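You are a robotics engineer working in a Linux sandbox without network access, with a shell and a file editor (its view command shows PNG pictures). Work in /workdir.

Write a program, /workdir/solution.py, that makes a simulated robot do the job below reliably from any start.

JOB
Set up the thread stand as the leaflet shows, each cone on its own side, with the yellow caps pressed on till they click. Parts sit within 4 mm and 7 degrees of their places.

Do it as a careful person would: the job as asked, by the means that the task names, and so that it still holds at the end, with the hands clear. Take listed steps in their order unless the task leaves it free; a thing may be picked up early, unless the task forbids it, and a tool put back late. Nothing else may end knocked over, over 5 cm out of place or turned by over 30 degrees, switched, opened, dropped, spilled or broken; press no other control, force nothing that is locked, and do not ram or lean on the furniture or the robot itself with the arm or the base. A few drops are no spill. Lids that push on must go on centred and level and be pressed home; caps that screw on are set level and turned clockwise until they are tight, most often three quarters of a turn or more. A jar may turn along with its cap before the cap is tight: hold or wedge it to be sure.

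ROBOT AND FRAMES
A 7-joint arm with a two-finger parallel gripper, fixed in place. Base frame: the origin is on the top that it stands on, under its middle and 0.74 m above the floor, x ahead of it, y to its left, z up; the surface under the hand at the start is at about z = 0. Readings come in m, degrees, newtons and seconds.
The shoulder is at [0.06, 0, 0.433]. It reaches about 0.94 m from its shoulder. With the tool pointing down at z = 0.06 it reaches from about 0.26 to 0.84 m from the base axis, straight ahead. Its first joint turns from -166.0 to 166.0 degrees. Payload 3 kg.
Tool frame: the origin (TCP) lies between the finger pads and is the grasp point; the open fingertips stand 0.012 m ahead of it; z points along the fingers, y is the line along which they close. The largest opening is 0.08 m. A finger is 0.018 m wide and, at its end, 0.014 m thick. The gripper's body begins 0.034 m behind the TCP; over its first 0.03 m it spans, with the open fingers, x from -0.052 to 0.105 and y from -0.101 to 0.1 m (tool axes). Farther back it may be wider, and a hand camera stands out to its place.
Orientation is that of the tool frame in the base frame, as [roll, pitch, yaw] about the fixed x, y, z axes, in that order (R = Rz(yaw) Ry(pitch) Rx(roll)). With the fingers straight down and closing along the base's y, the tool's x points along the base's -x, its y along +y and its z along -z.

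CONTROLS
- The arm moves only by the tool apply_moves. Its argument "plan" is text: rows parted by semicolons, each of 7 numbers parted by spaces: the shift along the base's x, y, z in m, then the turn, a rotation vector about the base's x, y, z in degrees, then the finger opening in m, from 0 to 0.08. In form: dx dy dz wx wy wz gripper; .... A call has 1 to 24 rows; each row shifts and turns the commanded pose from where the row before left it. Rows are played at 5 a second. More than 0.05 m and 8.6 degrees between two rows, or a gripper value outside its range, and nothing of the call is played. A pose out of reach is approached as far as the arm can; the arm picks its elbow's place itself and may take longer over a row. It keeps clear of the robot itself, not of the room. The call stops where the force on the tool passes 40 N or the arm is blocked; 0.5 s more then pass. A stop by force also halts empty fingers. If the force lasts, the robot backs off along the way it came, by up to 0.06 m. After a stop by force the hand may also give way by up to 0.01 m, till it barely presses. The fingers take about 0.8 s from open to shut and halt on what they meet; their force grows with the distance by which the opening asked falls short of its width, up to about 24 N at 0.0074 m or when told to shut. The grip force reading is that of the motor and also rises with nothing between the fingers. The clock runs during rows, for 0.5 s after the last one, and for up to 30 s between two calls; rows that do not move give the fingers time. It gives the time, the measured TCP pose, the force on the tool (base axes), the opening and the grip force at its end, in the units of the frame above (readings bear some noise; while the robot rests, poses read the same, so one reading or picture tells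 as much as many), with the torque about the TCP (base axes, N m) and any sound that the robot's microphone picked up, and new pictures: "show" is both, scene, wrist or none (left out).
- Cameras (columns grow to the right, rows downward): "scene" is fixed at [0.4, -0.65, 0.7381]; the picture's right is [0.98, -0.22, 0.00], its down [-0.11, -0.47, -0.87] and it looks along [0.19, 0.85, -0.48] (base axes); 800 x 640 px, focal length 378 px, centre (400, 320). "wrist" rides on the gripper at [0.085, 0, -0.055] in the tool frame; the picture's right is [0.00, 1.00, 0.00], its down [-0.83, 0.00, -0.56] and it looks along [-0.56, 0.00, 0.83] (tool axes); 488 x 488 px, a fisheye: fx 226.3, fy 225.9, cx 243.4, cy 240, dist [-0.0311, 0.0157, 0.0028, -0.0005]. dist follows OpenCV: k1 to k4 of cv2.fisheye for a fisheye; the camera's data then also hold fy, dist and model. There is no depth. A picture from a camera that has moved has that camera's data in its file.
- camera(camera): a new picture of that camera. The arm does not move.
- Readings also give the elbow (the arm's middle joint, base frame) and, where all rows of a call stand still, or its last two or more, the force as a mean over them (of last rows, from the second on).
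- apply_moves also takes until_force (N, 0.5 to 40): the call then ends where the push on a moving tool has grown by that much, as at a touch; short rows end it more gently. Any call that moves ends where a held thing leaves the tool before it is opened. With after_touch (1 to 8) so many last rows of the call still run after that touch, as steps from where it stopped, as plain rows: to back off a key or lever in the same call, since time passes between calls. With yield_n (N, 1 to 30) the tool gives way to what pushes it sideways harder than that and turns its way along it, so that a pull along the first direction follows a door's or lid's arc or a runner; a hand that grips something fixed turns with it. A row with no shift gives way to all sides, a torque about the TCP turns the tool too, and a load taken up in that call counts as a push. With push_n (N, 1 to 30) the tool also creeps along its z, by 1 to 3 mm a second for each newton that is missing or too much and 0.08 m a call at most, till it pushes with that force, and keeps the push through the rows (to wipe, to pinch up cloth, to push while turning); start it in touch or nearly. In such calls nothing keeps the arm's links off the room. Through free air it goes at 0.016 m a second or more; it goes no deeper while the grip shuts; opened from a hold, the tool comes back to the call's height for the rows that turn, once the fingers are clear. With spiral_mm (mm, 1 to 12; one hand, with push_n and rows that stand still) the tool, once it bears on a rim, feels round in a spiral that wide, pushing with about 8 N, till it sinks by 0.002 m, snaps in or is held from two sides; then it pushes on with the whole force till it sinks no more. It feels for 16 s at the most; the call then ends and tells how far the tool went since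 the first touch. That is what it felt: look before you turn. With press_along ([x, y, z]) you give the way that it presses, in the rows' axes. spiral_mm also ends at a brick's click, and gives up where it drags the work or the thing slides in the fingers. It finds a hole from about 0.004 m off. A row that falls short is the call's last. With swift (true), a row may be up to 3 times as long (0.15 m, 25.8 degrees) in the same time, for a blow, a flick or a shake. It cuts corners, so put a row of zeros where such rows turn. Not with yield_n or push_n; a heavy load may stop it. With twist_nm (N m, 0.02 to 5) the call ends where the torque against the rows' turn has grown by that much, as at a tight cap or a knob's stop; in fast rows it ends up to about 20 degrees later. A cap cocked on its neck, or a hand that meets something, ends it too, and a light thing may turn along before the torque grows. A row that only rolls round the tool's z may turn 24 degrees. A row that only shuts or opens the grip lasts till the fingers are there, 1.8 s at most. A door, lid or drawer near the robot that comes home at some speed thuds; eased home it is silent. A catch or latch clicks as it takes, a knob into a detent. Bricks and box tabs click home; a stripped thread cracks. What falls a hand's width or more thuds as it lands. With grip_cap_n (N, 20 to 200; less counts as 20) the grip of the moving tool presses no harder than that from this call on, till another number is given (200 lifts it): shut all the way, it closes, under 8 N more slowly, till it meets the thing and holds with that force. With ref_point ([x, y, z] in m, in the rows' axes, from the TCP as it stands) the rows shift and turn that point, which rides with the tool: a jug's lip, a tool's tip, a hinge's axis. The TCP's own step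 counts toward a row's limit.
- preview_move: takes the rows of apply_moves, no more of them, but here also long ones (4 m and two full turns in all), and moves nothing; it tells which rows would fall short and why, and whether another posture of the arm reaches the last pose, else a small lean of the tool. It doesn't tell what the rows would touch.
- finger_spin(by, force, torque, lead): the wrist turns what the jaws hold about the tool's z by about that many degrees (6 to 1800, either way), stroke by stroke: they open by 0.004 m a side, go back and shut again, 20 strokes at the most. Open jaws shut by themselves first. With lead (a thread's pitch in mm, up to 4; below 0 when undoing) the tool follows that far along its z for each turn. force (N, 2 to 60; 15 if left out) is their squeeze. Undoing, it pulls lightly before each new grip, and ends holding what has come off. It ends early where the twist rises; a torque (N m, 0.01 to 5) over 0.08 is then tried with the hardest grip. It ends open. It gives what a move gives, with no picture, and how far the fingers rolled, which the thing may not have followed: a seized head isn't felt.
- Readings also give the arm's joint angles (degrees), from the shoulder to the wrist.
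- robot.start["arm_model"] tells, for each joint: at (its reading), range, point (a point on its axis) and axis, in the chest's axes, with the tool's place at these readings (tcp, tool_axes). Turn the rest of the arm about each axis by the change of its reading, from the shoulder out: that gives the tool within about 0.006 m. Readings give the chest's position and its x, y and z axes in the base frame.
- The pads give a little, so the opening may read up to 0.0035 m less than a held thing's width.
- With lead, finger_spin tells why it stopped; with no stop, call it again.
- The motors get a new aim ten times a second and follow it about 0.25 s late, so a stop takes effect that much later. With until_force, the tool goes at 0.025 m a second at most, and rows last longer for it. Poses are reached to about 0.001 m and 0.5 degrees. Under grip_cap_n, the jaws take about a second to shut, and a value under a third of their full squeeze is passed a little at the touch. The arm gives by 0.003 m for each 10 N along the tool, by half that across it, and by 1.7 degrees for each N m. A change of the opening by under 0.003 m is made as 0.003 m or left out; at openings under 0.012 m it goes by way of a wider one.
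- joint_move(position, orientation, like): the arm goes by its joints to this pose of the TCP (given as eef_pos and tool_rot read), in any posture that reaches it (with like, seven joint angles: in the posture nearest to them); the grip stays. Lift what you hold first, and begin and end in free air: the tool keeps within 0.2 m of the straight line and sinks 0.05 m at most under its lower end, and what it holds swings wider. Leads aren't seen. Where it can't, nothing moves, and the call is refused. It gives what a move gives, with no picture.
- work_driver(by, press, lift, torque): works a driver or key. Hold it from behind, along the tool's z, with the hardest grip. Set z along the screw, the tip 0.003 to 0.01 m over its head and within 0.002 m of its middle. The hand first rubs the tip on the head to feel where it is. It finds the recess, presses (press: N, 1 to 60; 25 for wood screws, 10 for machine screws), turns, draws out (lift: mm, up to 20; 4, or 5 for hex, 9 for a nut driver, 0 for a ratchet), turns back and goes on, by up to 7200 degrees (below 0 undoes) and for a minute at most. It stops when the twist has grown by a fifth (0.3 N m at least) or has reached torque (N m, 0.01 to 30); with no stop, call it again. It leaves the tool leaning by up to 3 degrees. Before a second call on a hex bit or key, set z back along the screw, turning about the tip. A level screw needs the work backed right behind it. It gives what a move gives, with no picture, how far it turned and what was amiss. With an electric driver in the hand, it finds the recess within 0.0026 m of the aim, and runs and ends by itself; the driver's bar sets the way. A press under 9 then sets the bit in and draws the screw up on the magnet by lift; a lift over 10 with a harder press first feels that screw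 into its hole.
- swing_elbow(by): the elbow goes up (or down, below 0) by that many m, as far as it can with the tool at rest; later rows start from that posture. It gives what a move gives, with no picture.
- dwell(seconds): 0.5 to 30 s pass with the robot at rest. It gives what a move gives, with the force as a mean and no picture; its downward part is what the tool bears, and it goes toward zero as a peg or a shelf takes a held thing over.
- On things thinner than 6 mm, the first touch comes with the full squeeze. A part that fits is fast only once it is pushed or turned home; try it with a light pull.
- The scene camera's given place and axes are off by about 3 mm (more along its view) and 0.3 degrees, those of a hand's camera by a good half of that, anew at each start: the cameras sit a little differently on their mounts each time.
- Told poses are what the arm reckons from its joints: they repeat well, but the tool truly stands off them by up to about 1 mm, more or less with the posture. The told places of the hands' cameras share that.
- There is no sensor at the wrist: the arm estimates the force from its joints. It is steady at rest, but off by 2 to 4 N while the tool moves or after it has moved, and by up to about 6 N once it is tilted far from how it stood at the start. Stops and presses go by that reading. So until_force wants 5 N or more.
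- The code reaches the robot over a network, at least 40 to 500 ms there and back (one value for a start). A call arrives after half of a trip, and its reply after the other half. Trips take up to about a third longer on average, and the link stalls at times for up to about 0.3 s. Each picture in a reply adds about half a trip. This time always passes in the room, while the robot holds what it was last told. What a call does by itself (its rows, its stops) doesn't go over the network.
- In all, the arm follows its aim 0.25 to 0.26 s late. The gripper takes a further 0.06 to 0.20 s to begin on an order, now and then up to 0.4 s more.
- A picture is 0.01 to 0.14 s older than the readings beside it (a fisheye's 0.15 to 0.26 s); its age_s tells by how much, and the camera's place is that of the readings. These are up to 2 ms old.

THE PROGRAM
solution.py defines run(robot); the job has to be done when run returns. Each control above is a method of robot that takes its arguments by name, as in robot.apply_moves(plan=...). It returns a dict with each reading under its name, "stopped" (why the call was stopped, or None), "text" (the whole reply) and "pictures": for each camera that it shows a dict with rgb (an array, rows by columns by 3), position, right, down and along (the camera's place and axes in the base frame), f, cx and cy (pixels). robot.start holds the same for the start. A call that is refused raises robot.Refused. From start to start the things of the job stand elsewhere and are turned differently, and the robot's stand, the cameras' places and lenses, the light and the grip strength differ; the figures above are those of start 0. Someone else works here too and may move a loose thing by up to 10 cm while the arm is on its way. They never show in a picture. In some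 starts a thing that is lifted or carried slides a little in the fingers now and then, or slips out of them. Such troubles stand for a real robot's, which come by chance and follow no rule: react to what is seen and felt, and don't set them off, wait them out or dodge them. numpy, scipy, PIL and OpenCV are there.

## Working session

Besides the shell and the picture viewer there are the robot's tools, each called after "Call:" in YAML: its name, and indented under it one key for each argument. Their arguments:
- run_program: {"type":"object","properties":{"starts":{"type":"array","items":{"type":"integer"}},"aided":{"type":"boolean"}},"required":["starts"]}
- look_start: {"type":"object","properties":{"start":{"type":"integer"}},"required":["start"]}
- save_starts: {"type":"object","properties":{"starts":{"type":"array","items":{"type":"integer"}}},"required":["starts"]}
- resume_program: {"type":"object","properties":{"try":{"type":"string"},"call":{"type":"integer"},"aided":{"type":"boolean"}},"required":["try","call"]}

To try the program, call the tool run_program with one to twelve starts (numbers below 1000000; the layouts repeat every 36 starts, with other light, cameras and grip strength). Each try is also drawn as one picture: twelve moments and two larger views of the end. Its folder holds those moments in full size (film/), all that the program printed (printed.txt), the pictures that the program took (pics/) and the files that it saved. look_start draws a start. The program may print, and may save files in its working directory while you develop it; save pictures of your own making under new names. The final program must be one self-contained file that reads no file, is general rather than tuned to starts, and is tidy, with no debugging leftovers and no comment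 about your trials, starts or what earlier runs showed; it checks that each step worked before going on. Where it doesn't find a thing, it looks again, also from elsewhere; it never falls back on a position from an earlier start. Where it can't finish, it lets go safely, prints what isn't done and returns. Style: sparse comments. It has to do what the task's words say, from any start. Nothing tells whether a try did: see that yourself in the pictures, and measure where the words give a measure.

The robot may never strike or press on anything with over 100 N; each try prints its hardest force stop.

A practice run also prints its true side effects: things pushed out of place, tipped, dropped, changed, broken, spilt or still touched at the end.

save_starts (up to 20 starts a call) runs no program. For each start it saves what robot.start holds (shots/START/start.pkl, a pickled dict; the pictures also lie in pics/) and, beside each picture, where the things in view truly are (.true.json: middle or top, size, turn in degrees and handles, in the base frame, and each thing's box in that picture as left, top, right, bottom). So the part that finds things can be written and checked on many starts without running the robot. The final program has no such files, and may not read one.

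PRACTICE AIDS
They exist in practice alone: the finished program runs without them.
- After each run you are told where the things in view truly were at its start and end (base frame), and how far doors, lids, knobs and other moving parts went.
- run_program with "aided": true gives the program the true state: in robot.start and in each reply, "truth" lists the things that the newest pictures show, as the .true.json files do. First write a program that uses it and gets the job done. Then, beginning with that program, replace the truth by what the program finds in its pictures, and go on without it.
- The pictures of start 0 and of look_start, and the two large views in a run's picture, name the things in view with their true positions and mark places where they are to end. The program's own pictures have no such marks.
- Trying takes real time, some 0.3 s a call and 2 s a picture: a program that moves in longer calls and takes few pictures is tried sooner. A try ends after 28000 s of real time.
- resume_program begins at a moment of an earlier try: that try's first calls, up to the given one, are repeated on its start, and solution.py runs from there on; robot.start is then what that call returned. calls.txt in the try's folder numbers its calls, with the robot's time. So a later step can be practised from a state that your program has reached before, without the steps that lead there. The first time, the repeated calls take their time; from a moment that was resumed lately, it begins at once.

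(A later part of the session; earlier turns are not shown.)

Call:
run_program:
  starts: [86,87,88,89,90,91,93,94,95,96,97,98]
  aided: true

```text
start 86: the program ran to its end; ended at 548 s after 294 calls; force stops 0; side effects: none; picture: runs/040_start86/film.png
truly, at the start (base frame, m): thread stand foot middle [0.552, 0.149, 0.018], turned -143.0 degrees; cone spindle middle [0.831, 0.315, 0.067], turned -135.0 degrees; cone holder middle [0.736, 0.382, 0.018], turned -135.0 degrees; red thread cone middle [0.402, -0.121, 0.044], turned -119.0 degrees; cone spindle middle [0.781, 0.266, 0.067], turned -135.0 degrees; cone holder middle [0.665, 0.312, 0.018], turned -135.0 degrees; blue thread cone middle [0.456, -0.025, 0.044], turned -119.0 degrees; guide mast middle [0.731, 0.216, 0.091], turned -135.0 degrees; thread guide middle [0.318, -0.01, 0.013], turned -119.0 degrees; spindle cap middle [0.401, 0.029, 0.013], turned -119.0 degrees; spindle cap middle [0.327, -0.101, 0.013], turned -119.0 degrees; thread cone tray middle [0.368, -0.039, 0.007], turned -119.0 degrees; spindle tray middle [0.732, 0.315, 0.014], turned -135.0 degrees
truly, at the end (base frame, m): thread stand foot middle [0.552, 0.149, 0.018], turned -143.0 degrees; cone holder middle [0.496, 0.13, 0.042], turned -158.0 degrees; red thread cone middle [0.585, 0.196, 0.078], turned -83.0 degrees; cone holder middle [0.585, 0.196, 0.042], turned -145.0 degrees; blue thread cone middle [0.497, 0.13, 0.078], turned -98.0 degrees; guide mast middle [0.575, 0.117, 0.097], turned -141.0 degrees; thread guide middle [0.557, 0.139, 0.172], turned -141.0 degrees; spindle cap middle [0.585, 0.196, 0.132], turned -157.0 degrees; spindle cap middle [0.497, 0.13, 0.132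], turned -129.0 degrees; thread stand leaflet middle [0.749, -0.042, 0.133], turned -136.0 degrees; spindle tray middle [0.732, 0.315, 0.014], turned -135.0 degrees; thread cone tray middle [0.368, -0.039, 0.007], turned -119.0 degrees
The thread stand is set up.

start 87: the program ran to its end; ended at 537 s after 317 calls; force stops 0; side effects: none; picture: runs/040_start87/film.png
truly, at the start (base frame, m): thread stand foot middle [0.538, 0.163, 0.018], turned 47.0 degrees; cone spindle middle [0.228, 0.036, 0.067], turned 40.0 degrees; cone holder middle [0.318, -0.039, 0.018], turned 40.0 degrees; red thread cone middle [0.673, 0.498, 0.044], turned 45.0 degrees; cone spindle middle [0.282, 0.082, 0.067], turned 40.0 degrees; cone holder middle [0.394, 0.026, 0.018], turned 40.0 degrees; blue thread cone middle [0.595, 0.421, 0.044], turned 45.0 degrees; guide mast middle [0.335, 0.127, 0.091], turned 40.0 degrees; thread guide middle [0.724, 0.369, 0.013], turned 45.0 degrees; spindle cap middle [0.634, 0.354, 0.013], turned 45.0 degrees; spindle cap middle [0.74, 0.46, 0.013], turned 45.0 degrees; thread stand leaflet middle [0.335, 0.418, 0.133], turned 45.0 degrees; thread cone tray middle [0.683, 0.41, 0.007], turned 45.0 degrees
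truly, at the end (base frame, m): thread stand foot middle [0.538, 0.163, 0.018], turned 47.0 degrees; cone holder middle [0.589, 0.191, 0.042], turned 87.0 degrees; red thread cone middle [0.514, 0.11, 0.078], turned 32.0 degrees; cone holder middle [0.514, 0.11, 0.042], turned -7.0 degrees; blue thread cone middle [0.589, 0.191, 0.078], turned 32.0 degrees; guide mast middle [0.509, 0.19, 0.097], turned 48.0 degrees; thread guide middle [0.53, 0.172, 0.172], turned 48.0 degrees; spindle cap middle [0.514, 0.11, 0.132], turned 95.0 degrees; spindle cap middle [0.589, 0.191, 0.132], turned -103.0 degrees; thread stand leaflet middle [0.335, 0.418, 0.133], turned 45.0 degrees; spindle tray middle [0.327, 0.028, 0.014], turned 40.0 degrees; thread cone tray middle [0.683, 0.41, 0.007], turned 45.0 degrees
holder, left: the holder didn't come along
The thread stand is set up.

start 88: the program ran to its end; ended at 574 s after 299 calls; force stops 0; side effects: none; picture: runs/040_start88/film.png
truly, at the start (base frame, m): thread stand foot middle [0.525, 0.163, 0.018], turned -141.0 degrees; cone spindle middle [0.843, 0.337, 0.067], turned -126.0 degrees; cone holder middle [0.737, 0.387, 0.018], turned -126.0 degrees; red thread cone middle [0.371, -0.145, 0.044], turned -138.0 degrees; cone spindle middle [0.802, 0.28, 0.067], turned -126.0 degrees; cone holder middle [0.679, 0.306, 0.018], turned -126.0 degrees; blue thread cone middle [0.453, -0.071, 0.044], turned -138.0 degrees; guide mast middle [0.761, 0.223, 0.091], turned -126.0 degrees; thread guide middle [0.326, -0.013, 0.013], turned -138.0 degrees; spindle cap middle [0.417, -0.002, 0.013], turned -138.0 degrees; spindle cap middle [0.306, -0.102, 0.013], turned -138.0 degrees;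 thread cone tray middle [0.365, -0.056, 0.007], turned -138.0 degrees; thread stand leaflet middle [0.739, -0.045, 0.133], turned -135.0 degrees
truly, at the end (base frame, m): thread stand foot middle [0.525, 0.163, 0.018], turned -141.0 degrees; cone holder middle [0.471, 0.142, 0.042], turned -145.0 degrees; red thread cone middle [0.556, 0.212, 0.078], turned -84.0 degrees; cone holder middle [0.556, 0.212, 0.042], turned -132.0 degrees; blue thread cone middle [0.471, 0.142, 0.078], turned -114.0 degrees; guide mast middle [0.55, 0.132, 0.097], turned -140.0 degrees; thread guide middle [0.532, 0.153, 0.172], turned -140.0 degrees; spindle cap middle [0.556, 0.212, 0.132], turned -114.0 degrees; spindle cap middle [0.471, 0.142, 0.132], turned -146.0 degrees; thread stand leaflet middle [0.739, -0.045, 0.133], turned -135.0 degrees; thread cone tray middle [0.365, -0.056, 0.007], turned -138.0 degrees; spindle tray middle [0.745, 0.321, 0.014], turned -126.0 degrees
The thread stand is set up.

start 89: the program ran to its end; ended at 450 s after 293 calls; force stops 0; side effects: none; picture: runs/040_start89/film.png
truly, at the start (base frame, m): thread stand foot middle [0.469, -0.283, 0.018], turned 178.0 degrees; cone spindle middle [0.781, -0.337, 0.067], turned -180.0 degrees; cone holder middle [0.761, -0.222, 0.018], turned -180.0 degrees; red thread cone middle [0.154, -0.343, 0.044], turned 175.0 degrees; cone spindle middle [0.711, -0.338, 0.067], turned -180.0 degrees; cone holder middle [0.661, -0.223, 0.018], turned -180.0 degrees; blue thread cone middle [0.264, -0.352, 0.044], turned 175.0 degrees; guide mast middle [0.641, -0.338, 0.091], turned -180.0 degrees; thread guide middle [0.219, -0.22, 0.013], turned 175.0 degrees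; spindle cap middle [0.289, -0.278, 0.013], turned 175.0 degrees; spindle cap middle [0.14, -0.267, 0.013], turned 175.0 degrees; thread stand leaflet middle [0.49, -0.555, 0.133], turned 180.0 degrees; thread cone tray middle [0.214, -0.278, 0.007], turned 175.0 degrees; spindle tray middle [0.711, -0.268, 0.014], turned -180.0 degrees
truly, at the end (base frame, m): thread stand foot middle [0.469, -0.283, 0.018], turned 178.0 degrees; cone holder middle [0.415, -0.264, 0.042], turned 164.0 degrees; red thread cone middle [0.524, -0.266, 0.078], turned -141.0 degrees; cone holder middle [0.524, -0.267, 0.042], turned 164.0 degrees; blue thread cone middle [0.415, -0.264, 0.078], turned -156.0 degrees; guide mast middle [0.468, -0.323, 0.097], turned 178.0 degrees; thread guide middle [0.469, -0.295, 0.172], turned 178.0 degrees; spindle cap middle [0.524, -0.267, 0.132], turned -157.0 degrees; spindle cap middle [0.414, -0.264, 0.132], turned 170.0 degrees; thread stand leaflet middle [0.49, -0.555, 0.133], turned 180.0 degrees; spindle tray middle [0.711, -0.268, 0.014], turned -180.0 degrees; thread cone tray middle [0.214, -0.278, 0.007], turned 175.0 degrees
The thread stand is set up.

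start 90: the program ran to its end; ended at 516 s after 316 calls; force stops 0; side effects: none; picture: runs/040_start90/film.png
truly, at the start (base frame, m): thread stand foot middle [0.504, 0.188, 0.018], turned -155.0 degrees; cone spindle middle [0.853, 0.319, 0.067], turned -151.0 degrees; cone holder middle [0.78, 0.41, 0.018], turned -151.0 degrees; red thread cone middle [0.388, -0.135, 0.044], turned -139.0 degrees; cone spindle middle [0.791, 0.285, 0.067], turned -151.0 degrees; cone holder middle [0.692, 0.362, 0.018], turned -151.0 degrees; blue thread cone middle [0.471, -0.062, 0.044], turned -139.0 degrees; guide mast middle [0.73, 0.252, 0.091], turned -151.0 degrees; thread guide middle [0.346, -0.002, 0.013], turned -139.0 degrees; spindle cap middle [0.437, 0.007, 0.013], turned -139.0 degrees; spindle cap middle [0.324, -0.091, 0.013], turned -139.0 degrees; thread cone tray middle [0.383, -0.046, 0.007], turned -139.0 degrees
truly, at the end (base frame, m): thread stand foot middle [0.504, 0.188, 0.018], turned -155.0 degrees; cone holder middle [0.447, 0.181, 0.042], turned -8.0 degrees; red thread cone middle [0.548, 0.227, 0.078], turned -144.0 degrees; cone holder middle [0.547, 0.227, 0.042], turned -112.0 degrees; blue thread cone middle [0.447, 0.182, 0.078], turned -114.0 degrees; guide mast middle [0.521, 0.152, 0.097], turned -156.0 degrees; thread guide middle [0.51, 0.177, 0.172], turned -156.0 degrees; spindle cap middle [0.548, 0.227, 0.132], turned -86.0 degrees; spindle cap middle [0.447, 0.181, 0.132], turned -143.0 degrees; thread stand leaflet middle [0.739, -0.045, 0.133], turned -135.0 degrees; thread cone tray middle [0.383, -0.046, 0.007], turned -139.0 degrees; spindle tray middle [0.758, 0.347, 0.014], turned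 -151.0 degrees
holder, left: the foot isn't where it was
The thread stand is set up.

start 91: the program ran to its end; ended at 993 s after 524 calls; force stops 0; side effects: none; picture: runs/040_start91/film.png
truly, at the start (base frame, m): thread stand foot middle [0.554, 0.14, 0.018], turned -129.0 degrees; cone spindle middle [0.85, 0.316, 0.067], turned -146.0 degrees; cone holder middle [0.77, 0.4, 0.018], turned -146.0 degrees; red thread cone middle [0.365, -0.13, 0.044], turned -148.0 degrees; cone spindle middle [0.792, 0.277, 0.067], turned -146.0 degrees; cone holder middle [0.687, 0.344, 0.018], turned -146.0 degrees; blue thread cone middle [0.458, -0.072, 0.044], turned -148.0 degrees; guide mast middle [0.734, 0.238, 0.091], turned -146.0 degrees; thread guide middle [0.344, 0.007, 0.013], turned -148.0 degrees; spindle cap middle [0.435, 0.002, 0.013], turned -148.0 degrees; spindle cap middle [0.308, -0.077, 0.013], turned -148.0 degrees; thread stand leaflet middle [0.714, -0.075, 0.133], turned -135.0 degrees; thread cone tray middle [0.374, -0.042, 0.007], turned -148.0 degrees
truly, at the end (base frame, m): thread stand foot middle [0.554, 0.14, 0.018], turned -129.0 degrees; cone spindle middle [0.651, 0.092, 0.006], turned -30.0 degrees; cone holder middle [0.77, 0.4, 0.018], turned -146.0 degrees; red thread cone middle [0.574, 0.195, 0.078], turned -77.0 degrees; cone holder middle [0.575, 0.194, 0.042], turned -126.0 degrees; blue thread cone middle [0.458, -0.072, 0.044], turned -148.0 degrees; guide mast middle [0.583, 0.116, 0.097], turned -129.0 degrees; thread guide middle [0.56, 0.135, 0.171], turned -129.0 degrees; spindle cap middle [0.435, 0.002, 0.013], turned -148.0 degrees; spindle cap middle [0.575, 0.194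, 0.132], turned -112.0 degrees; thread stand leaflet middle [0.714, -0.075, 0.133], turned -135.0 degrees; spindle tray middle [0.754, 0.334, 0.014], turned -146.0 degrees; thread cone tray middle [0.374, -0.042, 0.007], turned -148.0 degrees
spindle, right: the part slipped out
spindle, right: the spindle had to be drawn out
spindle, right: the spindle had to be drawn out
spindle, right: the spindle had to be drawn out
spindle, right: the spindle can't be reached where it is
spindle, right: the spindle can't be reached where it is
spindle, right: the spindle can't be reached where it is
spindle, right: the spindle can't be reached where it is
spindle, right: the spindle can't be reached where it is
spindle, right: the spindle can't be reached where it is
spindle, right: the spindle can't be reached where it is
spindle, right: the spindle can't be reached where it is
spindle, right: the spindle can't be reached where it is
spindle, right: the spindle can't be reached where it is
spindle, right: the spindle had to be drawn out
spindle, right: the spindle had to be drawn out
spindle, right: the spindle had to be drawn out
spindle, right: the spindle can't be reached where it is
spindle, right: the spindle can't be reached where it is
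spindle, right: the spindle can't be reached where it is
spindle, right: the spindle can't be reached where it is
spindle, right: the spindle can't be reached where it is
spindle, right: the spindle can't be reached where it is
spindle, right: the spindle can't be reached where it is
spindle, right: the spindle can't be reached where it is
spindle, right: the spindle can't be reached where it is
spindle, right: the spindle can't be reached where it is
spindle, right: the spindle can't be reached where it is
Not fitted: spindle (right), holder (right), blue cone (right), cap (right)

start 93: the program ran to its end; ended at 555 s after 327 calls; force stops 0; side effects: none; picture: runs/040_start93/film.png
truly, at the start (base frame, m): thread stand foot middle [0.302, 0.453, 0.018], turned 84.0 degrees; cone spindle middle [0.228, 0.092, 0.067], turned 99.0 degrees; cone holder middle [0.339, 0.129, 0.018], turned 99.0 degrees; red thread cone middle [0.178, 0.758, 0.044], turned 110.0 degrees; cone spindle middle [0.217, 0.161, 0.067], turned 99.0 degrees; cone holder middle [0.324, 0.228, 0.018], turned 99.0 degrees; blue thread cone middle [0.216, 0.655, 0.044], turned 110.0 degrees; guide mast middle [0.207, 0.23, 0.091], turned 99.0 degrees; thread guide middle [0.317, 0.75, 0.013], turned 110.0 degrees; spindle cap middle [0.293, 0.661, 0.013], turned 110.0 degrees; spindle cap middle [0.242, 0.802, 0.013], turned 110.0 degrees; thread stand leaflet middle [-0.004, 0.444, 0.133], turned 91.0 degrees; spindle tray middle [0.287, 0.172, 0.014], turned 99.0 degrees
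truly, at the end (base frame, m): thread stand foot middle [0.302, 0.453, 0.018], turned 84.0 degrees; cone holder middle [0.326, 0.506, 0.042], turned 150.0 degrees; red thread cone middle [0.314, 0.398, 0.078], turned 87.0 degrees; cone holder middle [0.314, 0.397, 0.042], turned 18.0 degrees; blue thread cone middle [0.325, 0.507, 0.078], turned 85.0 degrees; guide mast middle [0.263, 0.458, 0.097], turned 84.0 degrees; thread guide middle [0.29, 0.455, 0.172], turned 84.0 degrees; spindle cap middle [0.314, 0.397, 0.132], turned 76.0 degrees; spindle cap middle [0.326, 0.506, 0.132], turned 134.0 degrees; thread stand leaflet middle [-0.004, 0.444, 0.133], turned 91.0 degrees; thread cone tray middle [0.263, 0.73, 0.007], turned 110.0 degrees; spindle tray middle [0.287, 0.172, 0.014], turned 99.0 degrees
spindle, right: the leaflet isn't where it was
holder, right: the holder didn't come along
The thread stand is set up.

start 94: the program ran to its end; ended at 458 s after 287 calls; force stops 0; side effects: none; picture: runs/040_start94/film.png
truly, at the start (base frame, m): thread stand foot middle [0.469, 0.278, 0.018], turned 46.0 degrees; cone spindle middle [0.18, 0.108, 0.067], turned 39.0 degrees; cone holder middle [0.267, 0.031, 0.018], turned 39.0 degrees; red thread cone middle [0.619, 0.548, 0.044], turned 51.0 degrees; cone spindle middle [0.235, 0.152, 0.067], turned 39.0 degrees; cone holder middle [0.346, 0.093, 0.018], turned 39.0 degrees; blue thread cone middle [0.55, 0.462, 0.044], turned 51.0 degrees; guide mast middle [0.29, 0.195, 0.091], turned 39.0 degrees; thread guide middle [0.685, 0.425, 0.013], turned 51.0 degrees; spindle cap middle [0.597, 0.399, 0.013], turned 51.0 degrees; spindle cap middle [0.69, 0.517, 0.013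], turned 51.0 degrees; thread stand leaflet middle [0.251, 0.47, 0.133], turned 45.0 degrees; spindle tray middle [0.279, 0.097, 0.014], turned 39.0 degrees
truly, at the end (base frame, m): thread stand foot middle [0.469, 0.278, 0.018], turned 46.0 degrees; cone holder middle [0.52, 0.306, 0.042], turned 30.0 degrees; red thread cone middle [0.445, 0.226, 0.078], turned -3.0 degrees; cone holder middle [0.445, 0.226, 0.042], turned 88.0 degrees; blue thread cone middle [0.519, 0.306, 0.078], turned 41.0 degrees; guide mast middle [0.44, 0.306, 0.097], turned 48.0 degrees; thread guide middle [0.461, 0.287, 0.172], turned 48.0 degrees; spindle cap middle [0.445, 0.226, 0.132], turned -22.0 degrees; spindle cap middle [0.52, 0.306, 0.132], turned 38.0 degrees; thread stand leaflet middle [0.251, 0.47, 0.133], turned 45.0 degrees; thread cone tray middle [0.639, 0.461, 0.007], turned 51.0 degrees; spindle tray middle [0.278, 0.097, 0.014], turned 39.0 degrees
The thread stand is set up.

start 95: the program ran to its end; ended at 613 s after 307 calls; force stops 0; side effects: none; picture: runs/040_start95/film.png
truly, at the start (base frame, m): thread stand foot middle [0.502, 0.194, 0.018], turned 50.0 degrees; cone spindle middle [0.231, 0.018, 0.067], turned 37.0 degrees; cone holder middle [0.316, -0.062, 0.018], turned 37.0 degrees; red thread cone middle [0.7, 0.479, 0.044], turned 44.0 degrees; cone spindle middle [0.287, 0.06, 0.067], turned 37.0 degrees; cone holder middle [0.396, -0.002, 0.018], turned 37.0 degrees; blue thread cone middle [0.622, 0.402, 0.044], turned 44.0 degrees; guide mast middle [0.343, 0.102, 0.091], turned 37.0 degrees; thread guide middle [0.75, 0.349, 0.013], turned 44.0 degrees; spindle cap middle [0.66, 0.334, 0.013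], turned 44.0 degrees; spindle cap middle [0.767, 0.439, 0.013], turned 44.0 degrees; thread stand leaflet middle [0.322, 0.399, 0.133], turned 45.0 degrees; spindle tray middle [0.329, 0.004, 0.014], turned 37.0 degrees; thread cone tray middle [0.71, 0.39, 0.007], turned 44.0 degrees
truly, at the end (base frame, m): thread stand foot middle [0.502, 0.194, 0.018], turned 50.0 degrees; cone holder middle [0.551, 0.224, 0.042], turned 86.0 degrees; red thread cone middle [0.48, 0.14, 0.078], turned 4.0 degrees; cone holder middle [0.48, 0.14, 0.042], turned -3.0 degrees; blue thread cone middle [0.552, 0.224, 0.078], turned 34.0 degrees; guide mast middle [0.473, 0.219, 0.097], turned 51.0 degrees; thread guide middle [0.495, 0.201, 0.171], turned 51.0 degrees; spindle cap middle [0.48, 0.14, 0.132], turned 125.0 degrees; spindle cap middle [0.551, 0.224, 0.132], turned -131.0 degrees; thread stand leaflet middle [0.322, 0.399, 0.133], turned 45.0 degrees; spindle tray middle [0.328, 0.004, 0.014], turned 37.0 degrees; thread cone tray middle [0.71, 0.39, 0.007], turned 44.0 degrees
guide, back: the guide isn't where it was
The thread stand is set up.

start 96: the program ran to its end; ended at 576 s after 310 calls; force stops 0; side effects: none; picture: runs/040_start96/film.png
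truly, at the start (base frame, m): thread stand foot middle [0.461, -0.277, 0.018], turned -179.0 degrees; cone spindle middle [0.768, -0.347, 0.067], turned -180.0 degrees; cone holder middle [0.748, -0.232, 0.018], turned -180.0 degrees; red thread cone middle [0.157, -0.364, 0.044], turned 173.0 degrees; cone spindle middle [0.698, -0.347, 0.067], turned -180.0 degrees; cone holder middle [0.648, -0.232, 0.018], turned -180.0 degrees; blue thread cone middle [0.266, -0.377, 0.044], turned 173.0 degrees; guide mast middle [0.628, -0.347, 0.091], turned -180.0 degrees; thread guide middle [0.227, -0.243, 0.013], turned 173.0 degrees; spindle cap middle [0.295, -0.305, 0.013], turned 173.0 degrees; spindle cap middle [0.146, -0.287, 0.013], turned 173.0 degrees; thread cone tray middle [0.22, -0.301, 0.007], turned 173.0 degrees; thread stand leaflet middle [0.45, -0.556, 0.133], turned -179.0 degrees
truly, at the end (base frame, m): thread stand foot middle [0.461, -0.277, 0.018], turned -179.0 degrees; cone holder middle [0.406, -0.26, 0.042], turned 152.0 degrees; red thread cone middle [0.516, -0.258, 0.078], turned -141.0 degrees; cone holder middle [0.516, -0.257, 0.042], turned 166.0 degrees; blue thread cone middle [0.407, -0.26, 0.078], turned -171.0 degrees; guide mast middle [0.462, -0.316, 0.097], turned -180.0 degrees; thread guide middle [0.462, -0.287, 0.171], turned -180.0 degrees; spindle cap middle [0.515, -0.257, 0.132], turned -170.0 degrees; spindle cap middle [0.406, -0.26, 0.132], turned 177.0 degrees; thread stand leaflet middle [0.45, -0.556, 0.133], turned -179.0 degrees; spindle tray middle [0.698, -0.277, 0.014], turned -180.0 degrees; thread cone tray middle [0.22, -0.301, 0.007], turned 173.0 degrees
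guide, back: the guide isn't where it was
The thread stand is set up.

start 97: the program ran to its end; ended at 635 s after 307 calls; force stops 0; side effects: none; picture: runs/040_start97/film.png
truly, at the start (base frame, m): thread stand foot middle [0.538, 0.173, 0.018], turned 57.0 degrees; cone spindle middle [0.233, 0.024, 0.067], turned 44.0 degrees; cone holder middle [0.328, -0.044, 0.018], turned 44.0 degrees; red thread cone middle [0.685, 0.474, 0.044], turned 42.0 degrees; cone spindle middle [0.283, 0.073, 0.067], turned 44.0 degrees; cone holder middle [0.4, 0.026, 0.018], turned 44.0 degrees; blue thread cone middle [0.603, 0.401, 0.044], turned 42.0 degrees; guide mast middle [0.333, 0.122, 0.091], turned 44.0 degrees; thread guide middle [0.729, 0.342, 0.013], turned 42.0 degrees; spindle cap middle [0.638, 0.332, 0.013], turned 42.0 degrees; spindle cap middle [0.75, 0.431, 0.013], turned 42.0 degrees; thread stand leaflet middle [0.342, 0.422, 0.133], turned 44.0 degrees
truly, at the end (base frame, m): thread stand foot middle [0.538, 0.173, 0.018], turned 57.0 degrees; cone holder middle [0.523, 0.117, 0.042], turned 89.0 degrees; red thread cone middle [0.523, 0.118, 0.078], turned -57.0 degrees; cone holder middle [0.582, 0.21, 0.042], turned -3.0 degrees; blue thread cone middle [0.582, 0.211, 0.078], turned 26.0 degrees; guide mast middle [0.505, 0.194, 0.097], turned 58.0 degrees; thread guide middle [0.53, 0.179, 0.171], turned 58.0 degrees; spindle cap middle [0.523, 0.117, 0.132], turned 56.0 degrees; spindle cap middle [0.582, 0.21, 0.132], turned 41.0 degrees; thread stand leaflet middle [0.342, 0.422, 0.133], turned 44.0 degrees; thread cone tray middle [0.691, 0.385, 0.007], turned 42.0 degrees; spindle tray middle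 [0.332, 0.023, 0.014], turned 45.0 degrees
red cone, left: the red cone didn't come along
The thread stand is set up.

start 98: the program ran to its end; ended at 579 s after 326 calls; force stops 0; side effects: none; picture: runs/040_start98/film.png
truly, at the start (base frame, m): thread stand foot middle [0.533, 0.155, 0.018], turned -129.0 degrees; cone spindle middle [0.848, 0.359, 0.067], turned -130.0 degrees; cone holder middle [0.747, 0.417, 0.018], turned -130.0 degrees; red thread cone middle [0.367, -0.121, 0.044], turned -126.0 degrees; cone spindle middle [0.803, 0.305, 0.067], turned -130.0 degrees; cone holder middle [0.683, 0.34, 0.018], turned -130.0 degrees; blue thread cone middle [0.432, -0.033, 0.044], turned -126.0 degrees; guide mast middle [0.759, 0.251, 0.091], turned -130.0 degrees; thread guide middle [0.297, -0.001, 0.013], turned -126.0 degrees; spindle cap middle [0.384, 0.028, 0.013], turned -126.0 degrees; spindle cap middle [0.295, -0.093, 0.013], turned -126.0 degrees; thread cone tray middle [0.343, -0.035, 0.007], turned -126.0 degrees; thread stand leaflet middle [0.739, -0.045, 0.133], turned -135.0 degrees
truly, at the end (base frame, m): thread stand foot middle [0.533, 0.155, 0.018], turned -129.0 degrees; cone holder middle [0.484, 0.123, 0.042], turned -151.0 degrees; red thread cone middle [0.554, 0.208, 0.078], turned -75.0 degrees; cone holder middle [0.553, 0.209, 0.042], turned -134.0 degrees; blue thread cone middle [0.484, 0.124, 0.078], turned -120.0 degrees; guide mast middle [0.564, 0.13, 0.097], turned -129.0 degrees; thread guide middle [0.542, 0.148, 0.172], turned -129.0 degrees; spindle cap middle [0.553, 0.209, 0.132], turned -81.0 degrees; spindle cap middle [0.484, 0.123, 0.132], turned 151.0 degrees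; thread stand leaflet middle [0.739, -0.045, 0.133], turned -135.0 degrees; thread cone tray middle [0.343, -0.035, 0.007], turned -126.0 degrees; spindle tray middle [0.749, 0.35, 0.014], turned -130.0 degrees
blue cone, right: the fingers didn't close on the blue cone alone
The thread stand is set up.
```

```bash
cd /workdir; ls runs | tail -14 | tr '\n' ' '; grep -n -E "TROUBLE|drag|touched|MOVED|stopped|SOUND|discover spindle.*True" runs/040_start91/log.txt | cut -c1-150 | sed -n 1,48p
```

```text
035_start81 035_start82 040_start86 040_start87 040_start88 040_start89 040_start90 040_start91 040_start93 040_start94 040_start95 040_start96 040_start97 040_start98 10:  12.8 c9    discover spindle tray 0.72 at 752 331 14 lean 0.0 True
94:  12.8 c9    discover spindle 0.33 err  -1.2  -2.2  -0.5 lean 0.8/0 True
95:  12.8 c9    discover spindle 0.26 err  -1.2  -3.1  -0.5 lean 0.6/0 True
176:  84.5 c41    stopped: stopped in row 18: the force on the tool changed by as much as was asked; the commanded pose now lies on the row's line, as
183:  91.1 c47    stopped: stopped in row 5: the force on the tool changed by as much as was asked; the commanded pose now lies on the row's line, as 
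204: 120.3 c66    stopped: the held thing left the tool; the commanded pose is now the measured one
205: 120.3 c66    SOUND heard: thud
206: 120.3 c66 TROUBLE the part slipped out [0.585 0.1   0.178]
221: 140.7 c78    discover spindle 0.57 err   0.6   0.3   0.0 lean 90.0/90 True
236: 157.8 c85    discover spindle 0.51 err   0.5  -0.9   0.0 lean 90.0/90 True
241: 157.8 c85 drag spindle 2.7 [0.688 0.065 0.024] [-0.045  0.     0.   ]
243: 177.1 c90    stopped: stopped in row 18: the force on the tool changed by as much as was asked; the commanded pose now lies on the row's line, as
244: 177.1 c90 touched [ 0.3 -0.3  0. ] [-0.5  2.9 -0.9]
245: 180.8 c92 dragged [-45.6   0.3  -2.5] [-1.2  2.  -0.4]
246: 181.9 c93 TROUBLE the spindle had to be drawn out [0.641 0.065 0.082]
248: 190.4 c101    MOVED cone spindle [0.687, 0.066, 0.006] 149.0 -> [0.657, 0.058, 0.006] -31.0 tilt 90 tcp [0.616 0.089 0.242]
259: 199.3 c105    discover spindle 0.60 err  -0.1   0.4   0.0 lean 90.0/90 True
275: 219.7 c113    discover spindle 0.46 err  -0.1  -0.1   0.0 lean 90.0/90 True
280: 219.7 c113 drag spindle 0.4 [0.657 0.058 0.024] [0.008 0.044 0.   ]
282: 233.6 c117    stopped: stopped in row 18: the force on the tool changed by as much as was asked; the commanded pose now lies on the row's line, a
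283: 233.6 c117 touched [ 0.5 -0.4 -0.2] [ 0.6  2.4 -0.8]
284: 237.3 c119 dragged [ 9.5 44.4 -0.4] [-1.8 -0.1  3.4]
285: 238.3 c120 TROUBLE the spindle had to be drawn out [0.665 0.102 0.082]
287: 246.7 c128    MOVED cone spindle [0.657, 0.058, 0.006] -31.0 -> [0.666, 0.103, 0.006] -31.0 tilt 90 tcp [0.635 0.12  0.242]
298: 255.1 c132    discover spindle 0.60 err  -0.3  -0.0   0.0 lean 90.0/90 True
304: 255.1 c132 drag spindle 0.8 [0.666 0.103 0.024] [-0.023 -0.039  0.   ]
306: 278.4 c137    stopped: stopped in row 17: the force on the tool changed by as much as was asked; the commanded pose now lies on the row's line, a
307: 278.4 c137 touched [ 0.2 -0.1 -0.3] [ 0.8  1.8 -0.8]
308: 282.1 c139 dragged [-21.5 -37.7  -0.2] [1.7 4.1 1.3]
309: 283.0 c140 TROUBLE the spindle had to be drawn out [0.642 0.065 0.082]
311: 291.5 c148    MOVED cone spindle [0.666, 0.103, 0.006] -31.0 -> [0.644, 0.064, 0.006] -31.0 tilt 90 tcp [0.612 0.083 0.241]
322: 299.8 c152    discover spindle 0.60 err  -0.2   1.0   0.0 lean 90.0/90 True
329: 299.8 c152 TROUBLE the spindle can't be reached where it is [0.673 0.083 0.241]
342: 322.6 c160 TROUBLE the spindle can't be reached where it is [0.642 0.101 0.241]
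355: 338.1 c168 TROUBLE the spindle can't be reached where it is [0.672 0.118 0.242]
367: 353.6 c176 TROUBLE the spindle can't be reached where it is [0.642 0.136 0.242]
380: 368.9 c184 TROUBLE the spindle can't be reached where it is [0.672 0.154 0.241]
393: 384.8 c192 TROUBLE the spindle can't be reached where it is [0.642 0.171 0.241]
406: 400.8 c200 TROUBLE the spindle can't be reached where it is [0.672 0.189 0.242]
419: 416.8 c208 TROUBLE the spindle can't be reached where it is [0.642 0.206 0.242]
432: 432.7 c216 TROUBLE the spindle can't be reached where it is [0.672 0.224 0.242]
445: 448.9 c224 TROUBLE the spindle can't be reached where it is [0.641 0.241 0.242]
475: 479.4 c243    stopped: stopped in row 3: the force on the tool changed by as much as was asked; the commanded pose now lies on the row's line, as
513: 521.7 c270    stopped: stopped in row 19: the force on the tool changed by as much as was asked; the commanded pose now lies on the row's line, a
549: 557.2 c295    SOUND heard: snap
579: 587.0 c316    stopped: stopped in row 19: the force on the tool changed by as much as was asked; the commanded pose now lies on the row's line, a
586: 594.1 c322    stopped: stopped in row 6: the force on the tool changed by as much as was asked; the commanded pose now lies on the row's line, as
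635: 644.9 c359 drag spindle 5.1 [0.625 0.033 0.024] [-0.034 -0.029  0.   ]
```

View /workdir/runs/040_start91/film.png

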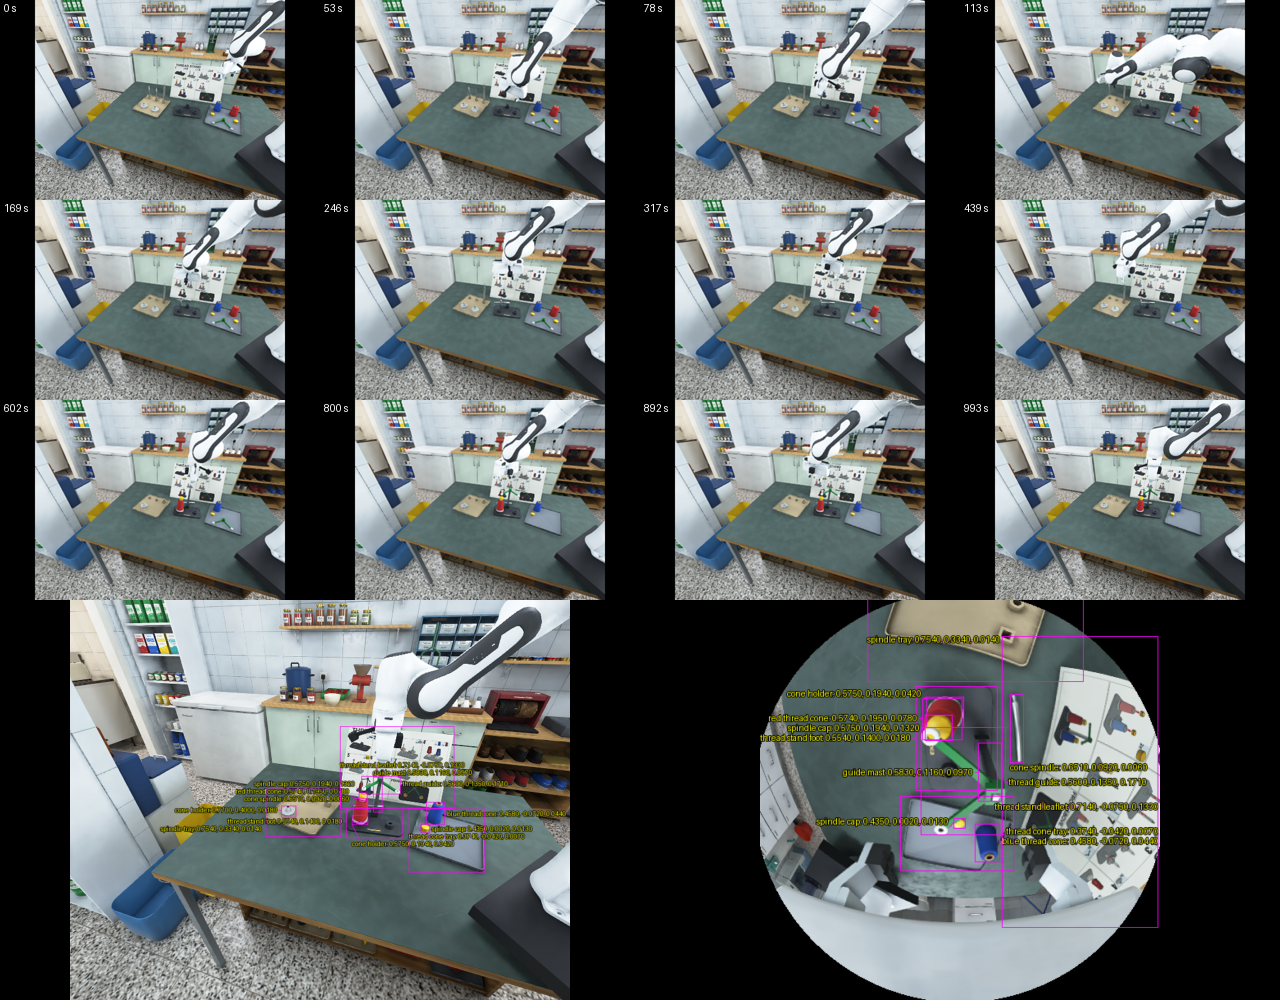

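```bash
cd /workdir; cat dev.py | cut -c1-220; ls tmp/*.py | tr '\n' ' '; nproc
```

```text
import json,pickle,os,glob,time
import numpy as np, cv2
KIND={'thread stand foot':'foot','cone spindle':'spindle','cone holder':'holder','red thread cone':'red cone','blue thread cone':'blue cone','guide mast':'mast','thread guide':'guide','spindle cap':'cap','thread stand le
import sys; sys.path.insert(0,"/workdir"); import devhook as dev
for _f in sorted(glob.glob('/workdir/src/*.py')): exec(compile(open(_f).read(),_f,'exec'))
STARTS=[s for s in range(36) if os.path.exists(f'/workdir/shots/{s}/start.pkl')]
def to_things(T):
    out=[]
    for t in T:
        k=KIND[t['name']]; R=rot(2,t['yaw']); p=np.array([*t['centre'][:2],t['foot_top_z'][0]])
        if k=='guide': p+=R@[0,0.0271,0]
        th=Thing(k,p,R); th.raw=t; out.append(th)
    return out
def start(s):
    d=pickle.load(open(f'/workdir/shots/{s}/start.pkl','rb'))
    T=json.load(open(f'/workdir/shots/{s}/pics/000_scene.true.json'))['things']
    for w in json.load(open(f'/workdir/shots/{s}/pics/000_wrist.true.json'))['things']:
        if not any(t['name']==w['name'] and t['centre']==w['centre'] for t in T): T.append(w)
    return d,to_things(T)
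def montage(ims,cols,out):
    h=max(i.shape[0] for i in ims); w=max(i.shape[1] for i in ims)
    ims=[np.pad(i,((0,h-i.shape[0]),(0,w-i.shape[1]),(0,0))) for i in ims]
    while len(ims)%cols: ims.append(ims[0]*0)
    cv2.imwrite(out,np.vstack([np.hstack(ims[i:i+cols]) for i in range(0,len(ims),cols)]))
from scipy.spatial.transform import Rotation as Rot
def start_view(d,mount=None):
    return View(d['pictures']['wrist'],np.array(d['eef_pos']),Rot.from_euler('xyz',d['tool_rot'],degrees=True).as_matrix(),d['grip_width'],mount or Mount(d['pictures']['wrist'],np.array(d['eef_pos']),Rot.from_euler('xyz'
def draw(view,things,others,box=(0,0,488,400),k=2,text=''):
    im=cv2.resize(np.clip(view.rgb[box[1]:box[3],box[0]:box[2],::-1],0,255).astype(np.uint8),None,fx=k,fy=k,interpolation=cv2.INTER_CUBIC)
    for t in things:
        o=Outline(t,view,others)
        for u,r in zip((view.project(t.at(o.local))-box[:2]+.5)*k-.5,o.rim): cv2.circle(im,(int(round(u[0])),int(round(u[1]))),0 if k<2 else 1,(255,0,255) if r else (255,255,0),-1)
    cv2.putText(im,text,(3,14),0,.5,(0,0,255),1); return im
def load_run(n,s='*'):
    d=glob.glob('/workdir/runs/%03d_start%s'%(n,s))[0]; f=open(d+'/views.pkl','rb'); out={}
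    pics=sorted(glob.glob(d+'/pics/*_wrist.png'),key=lambda f:int(os.path.basename(f).split('_')[0]))
    while True:
        try: m=pickle.load(f)
        except EOFError: break
        out[m['n']]=m
    pics=pics[len(pics)-len(out):] if len(pics)>=len(out) else pics[1:]
    for m,p in zip(out.values(),pics): m['file']=p
    return out
def mkview(m,mount=None):
    if mount is None: mount=mkmount(m)
    pic=dict(m['pic']); pic['rgb']=cv2.imread(m['file'])[...,::-1].copy()
    return View(pic,m['p'],m['R'],m['width'],mount,m['balance'])
def mkthings(m):
    out=[]
    for k,p,R,f in m['things']:
        t=Thing(k,p,R); t.fitted=f; out.append(t)
    return out
def mkmount(m):
    mount=Mount(m['pic'],m['p'],m['R']); mount.error=m['mount'].copy()
    if 'place' in m: mount.place,mount.axes=m['place'],m['axes']
    return mount
tmp/b1.py tmp/b2.py tmp/b3.py tmp/b4.py tmp/b5.py tmp/c1.py tmp/c2.py tmp/c3.py tmp/c4.py tmp/c5.py tmp/c6.py tmp/d1.py tmp/d2.py tmp/d3.py tmp/ed.py tmp/exp_cap.py tmp/exp_drop.py tmp/expo.py tmp/f1.py tmp/f2.py tmp/f3.py tmp/final_v2a.py tmp/final_v2d.py tmp/geo.py tmp/jt.py tmp/leaf.py tmp/m1.py tmp/m2.py tmp/mont.py tmp/o1.py tmp/ov.py tmp/p1.py tmp/p2.py tmp/p3.py tmp/p5.py tmp/r1.py tmp/r2.py tmp/show.py tmp/t1.py tmp/t10.py tmp/t11.py tmp/t12.py tmp/t13.py tmp/t2.py tmp/t3.py tmp/t4.py tmp/t5.py tmp/t6.py tmp/t7.py tmp/t8.py tmp/t9.py tmp/v1.py tmp/v2.py tmp/v3.py tmp/v4.py tmp/v5.py 2
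```

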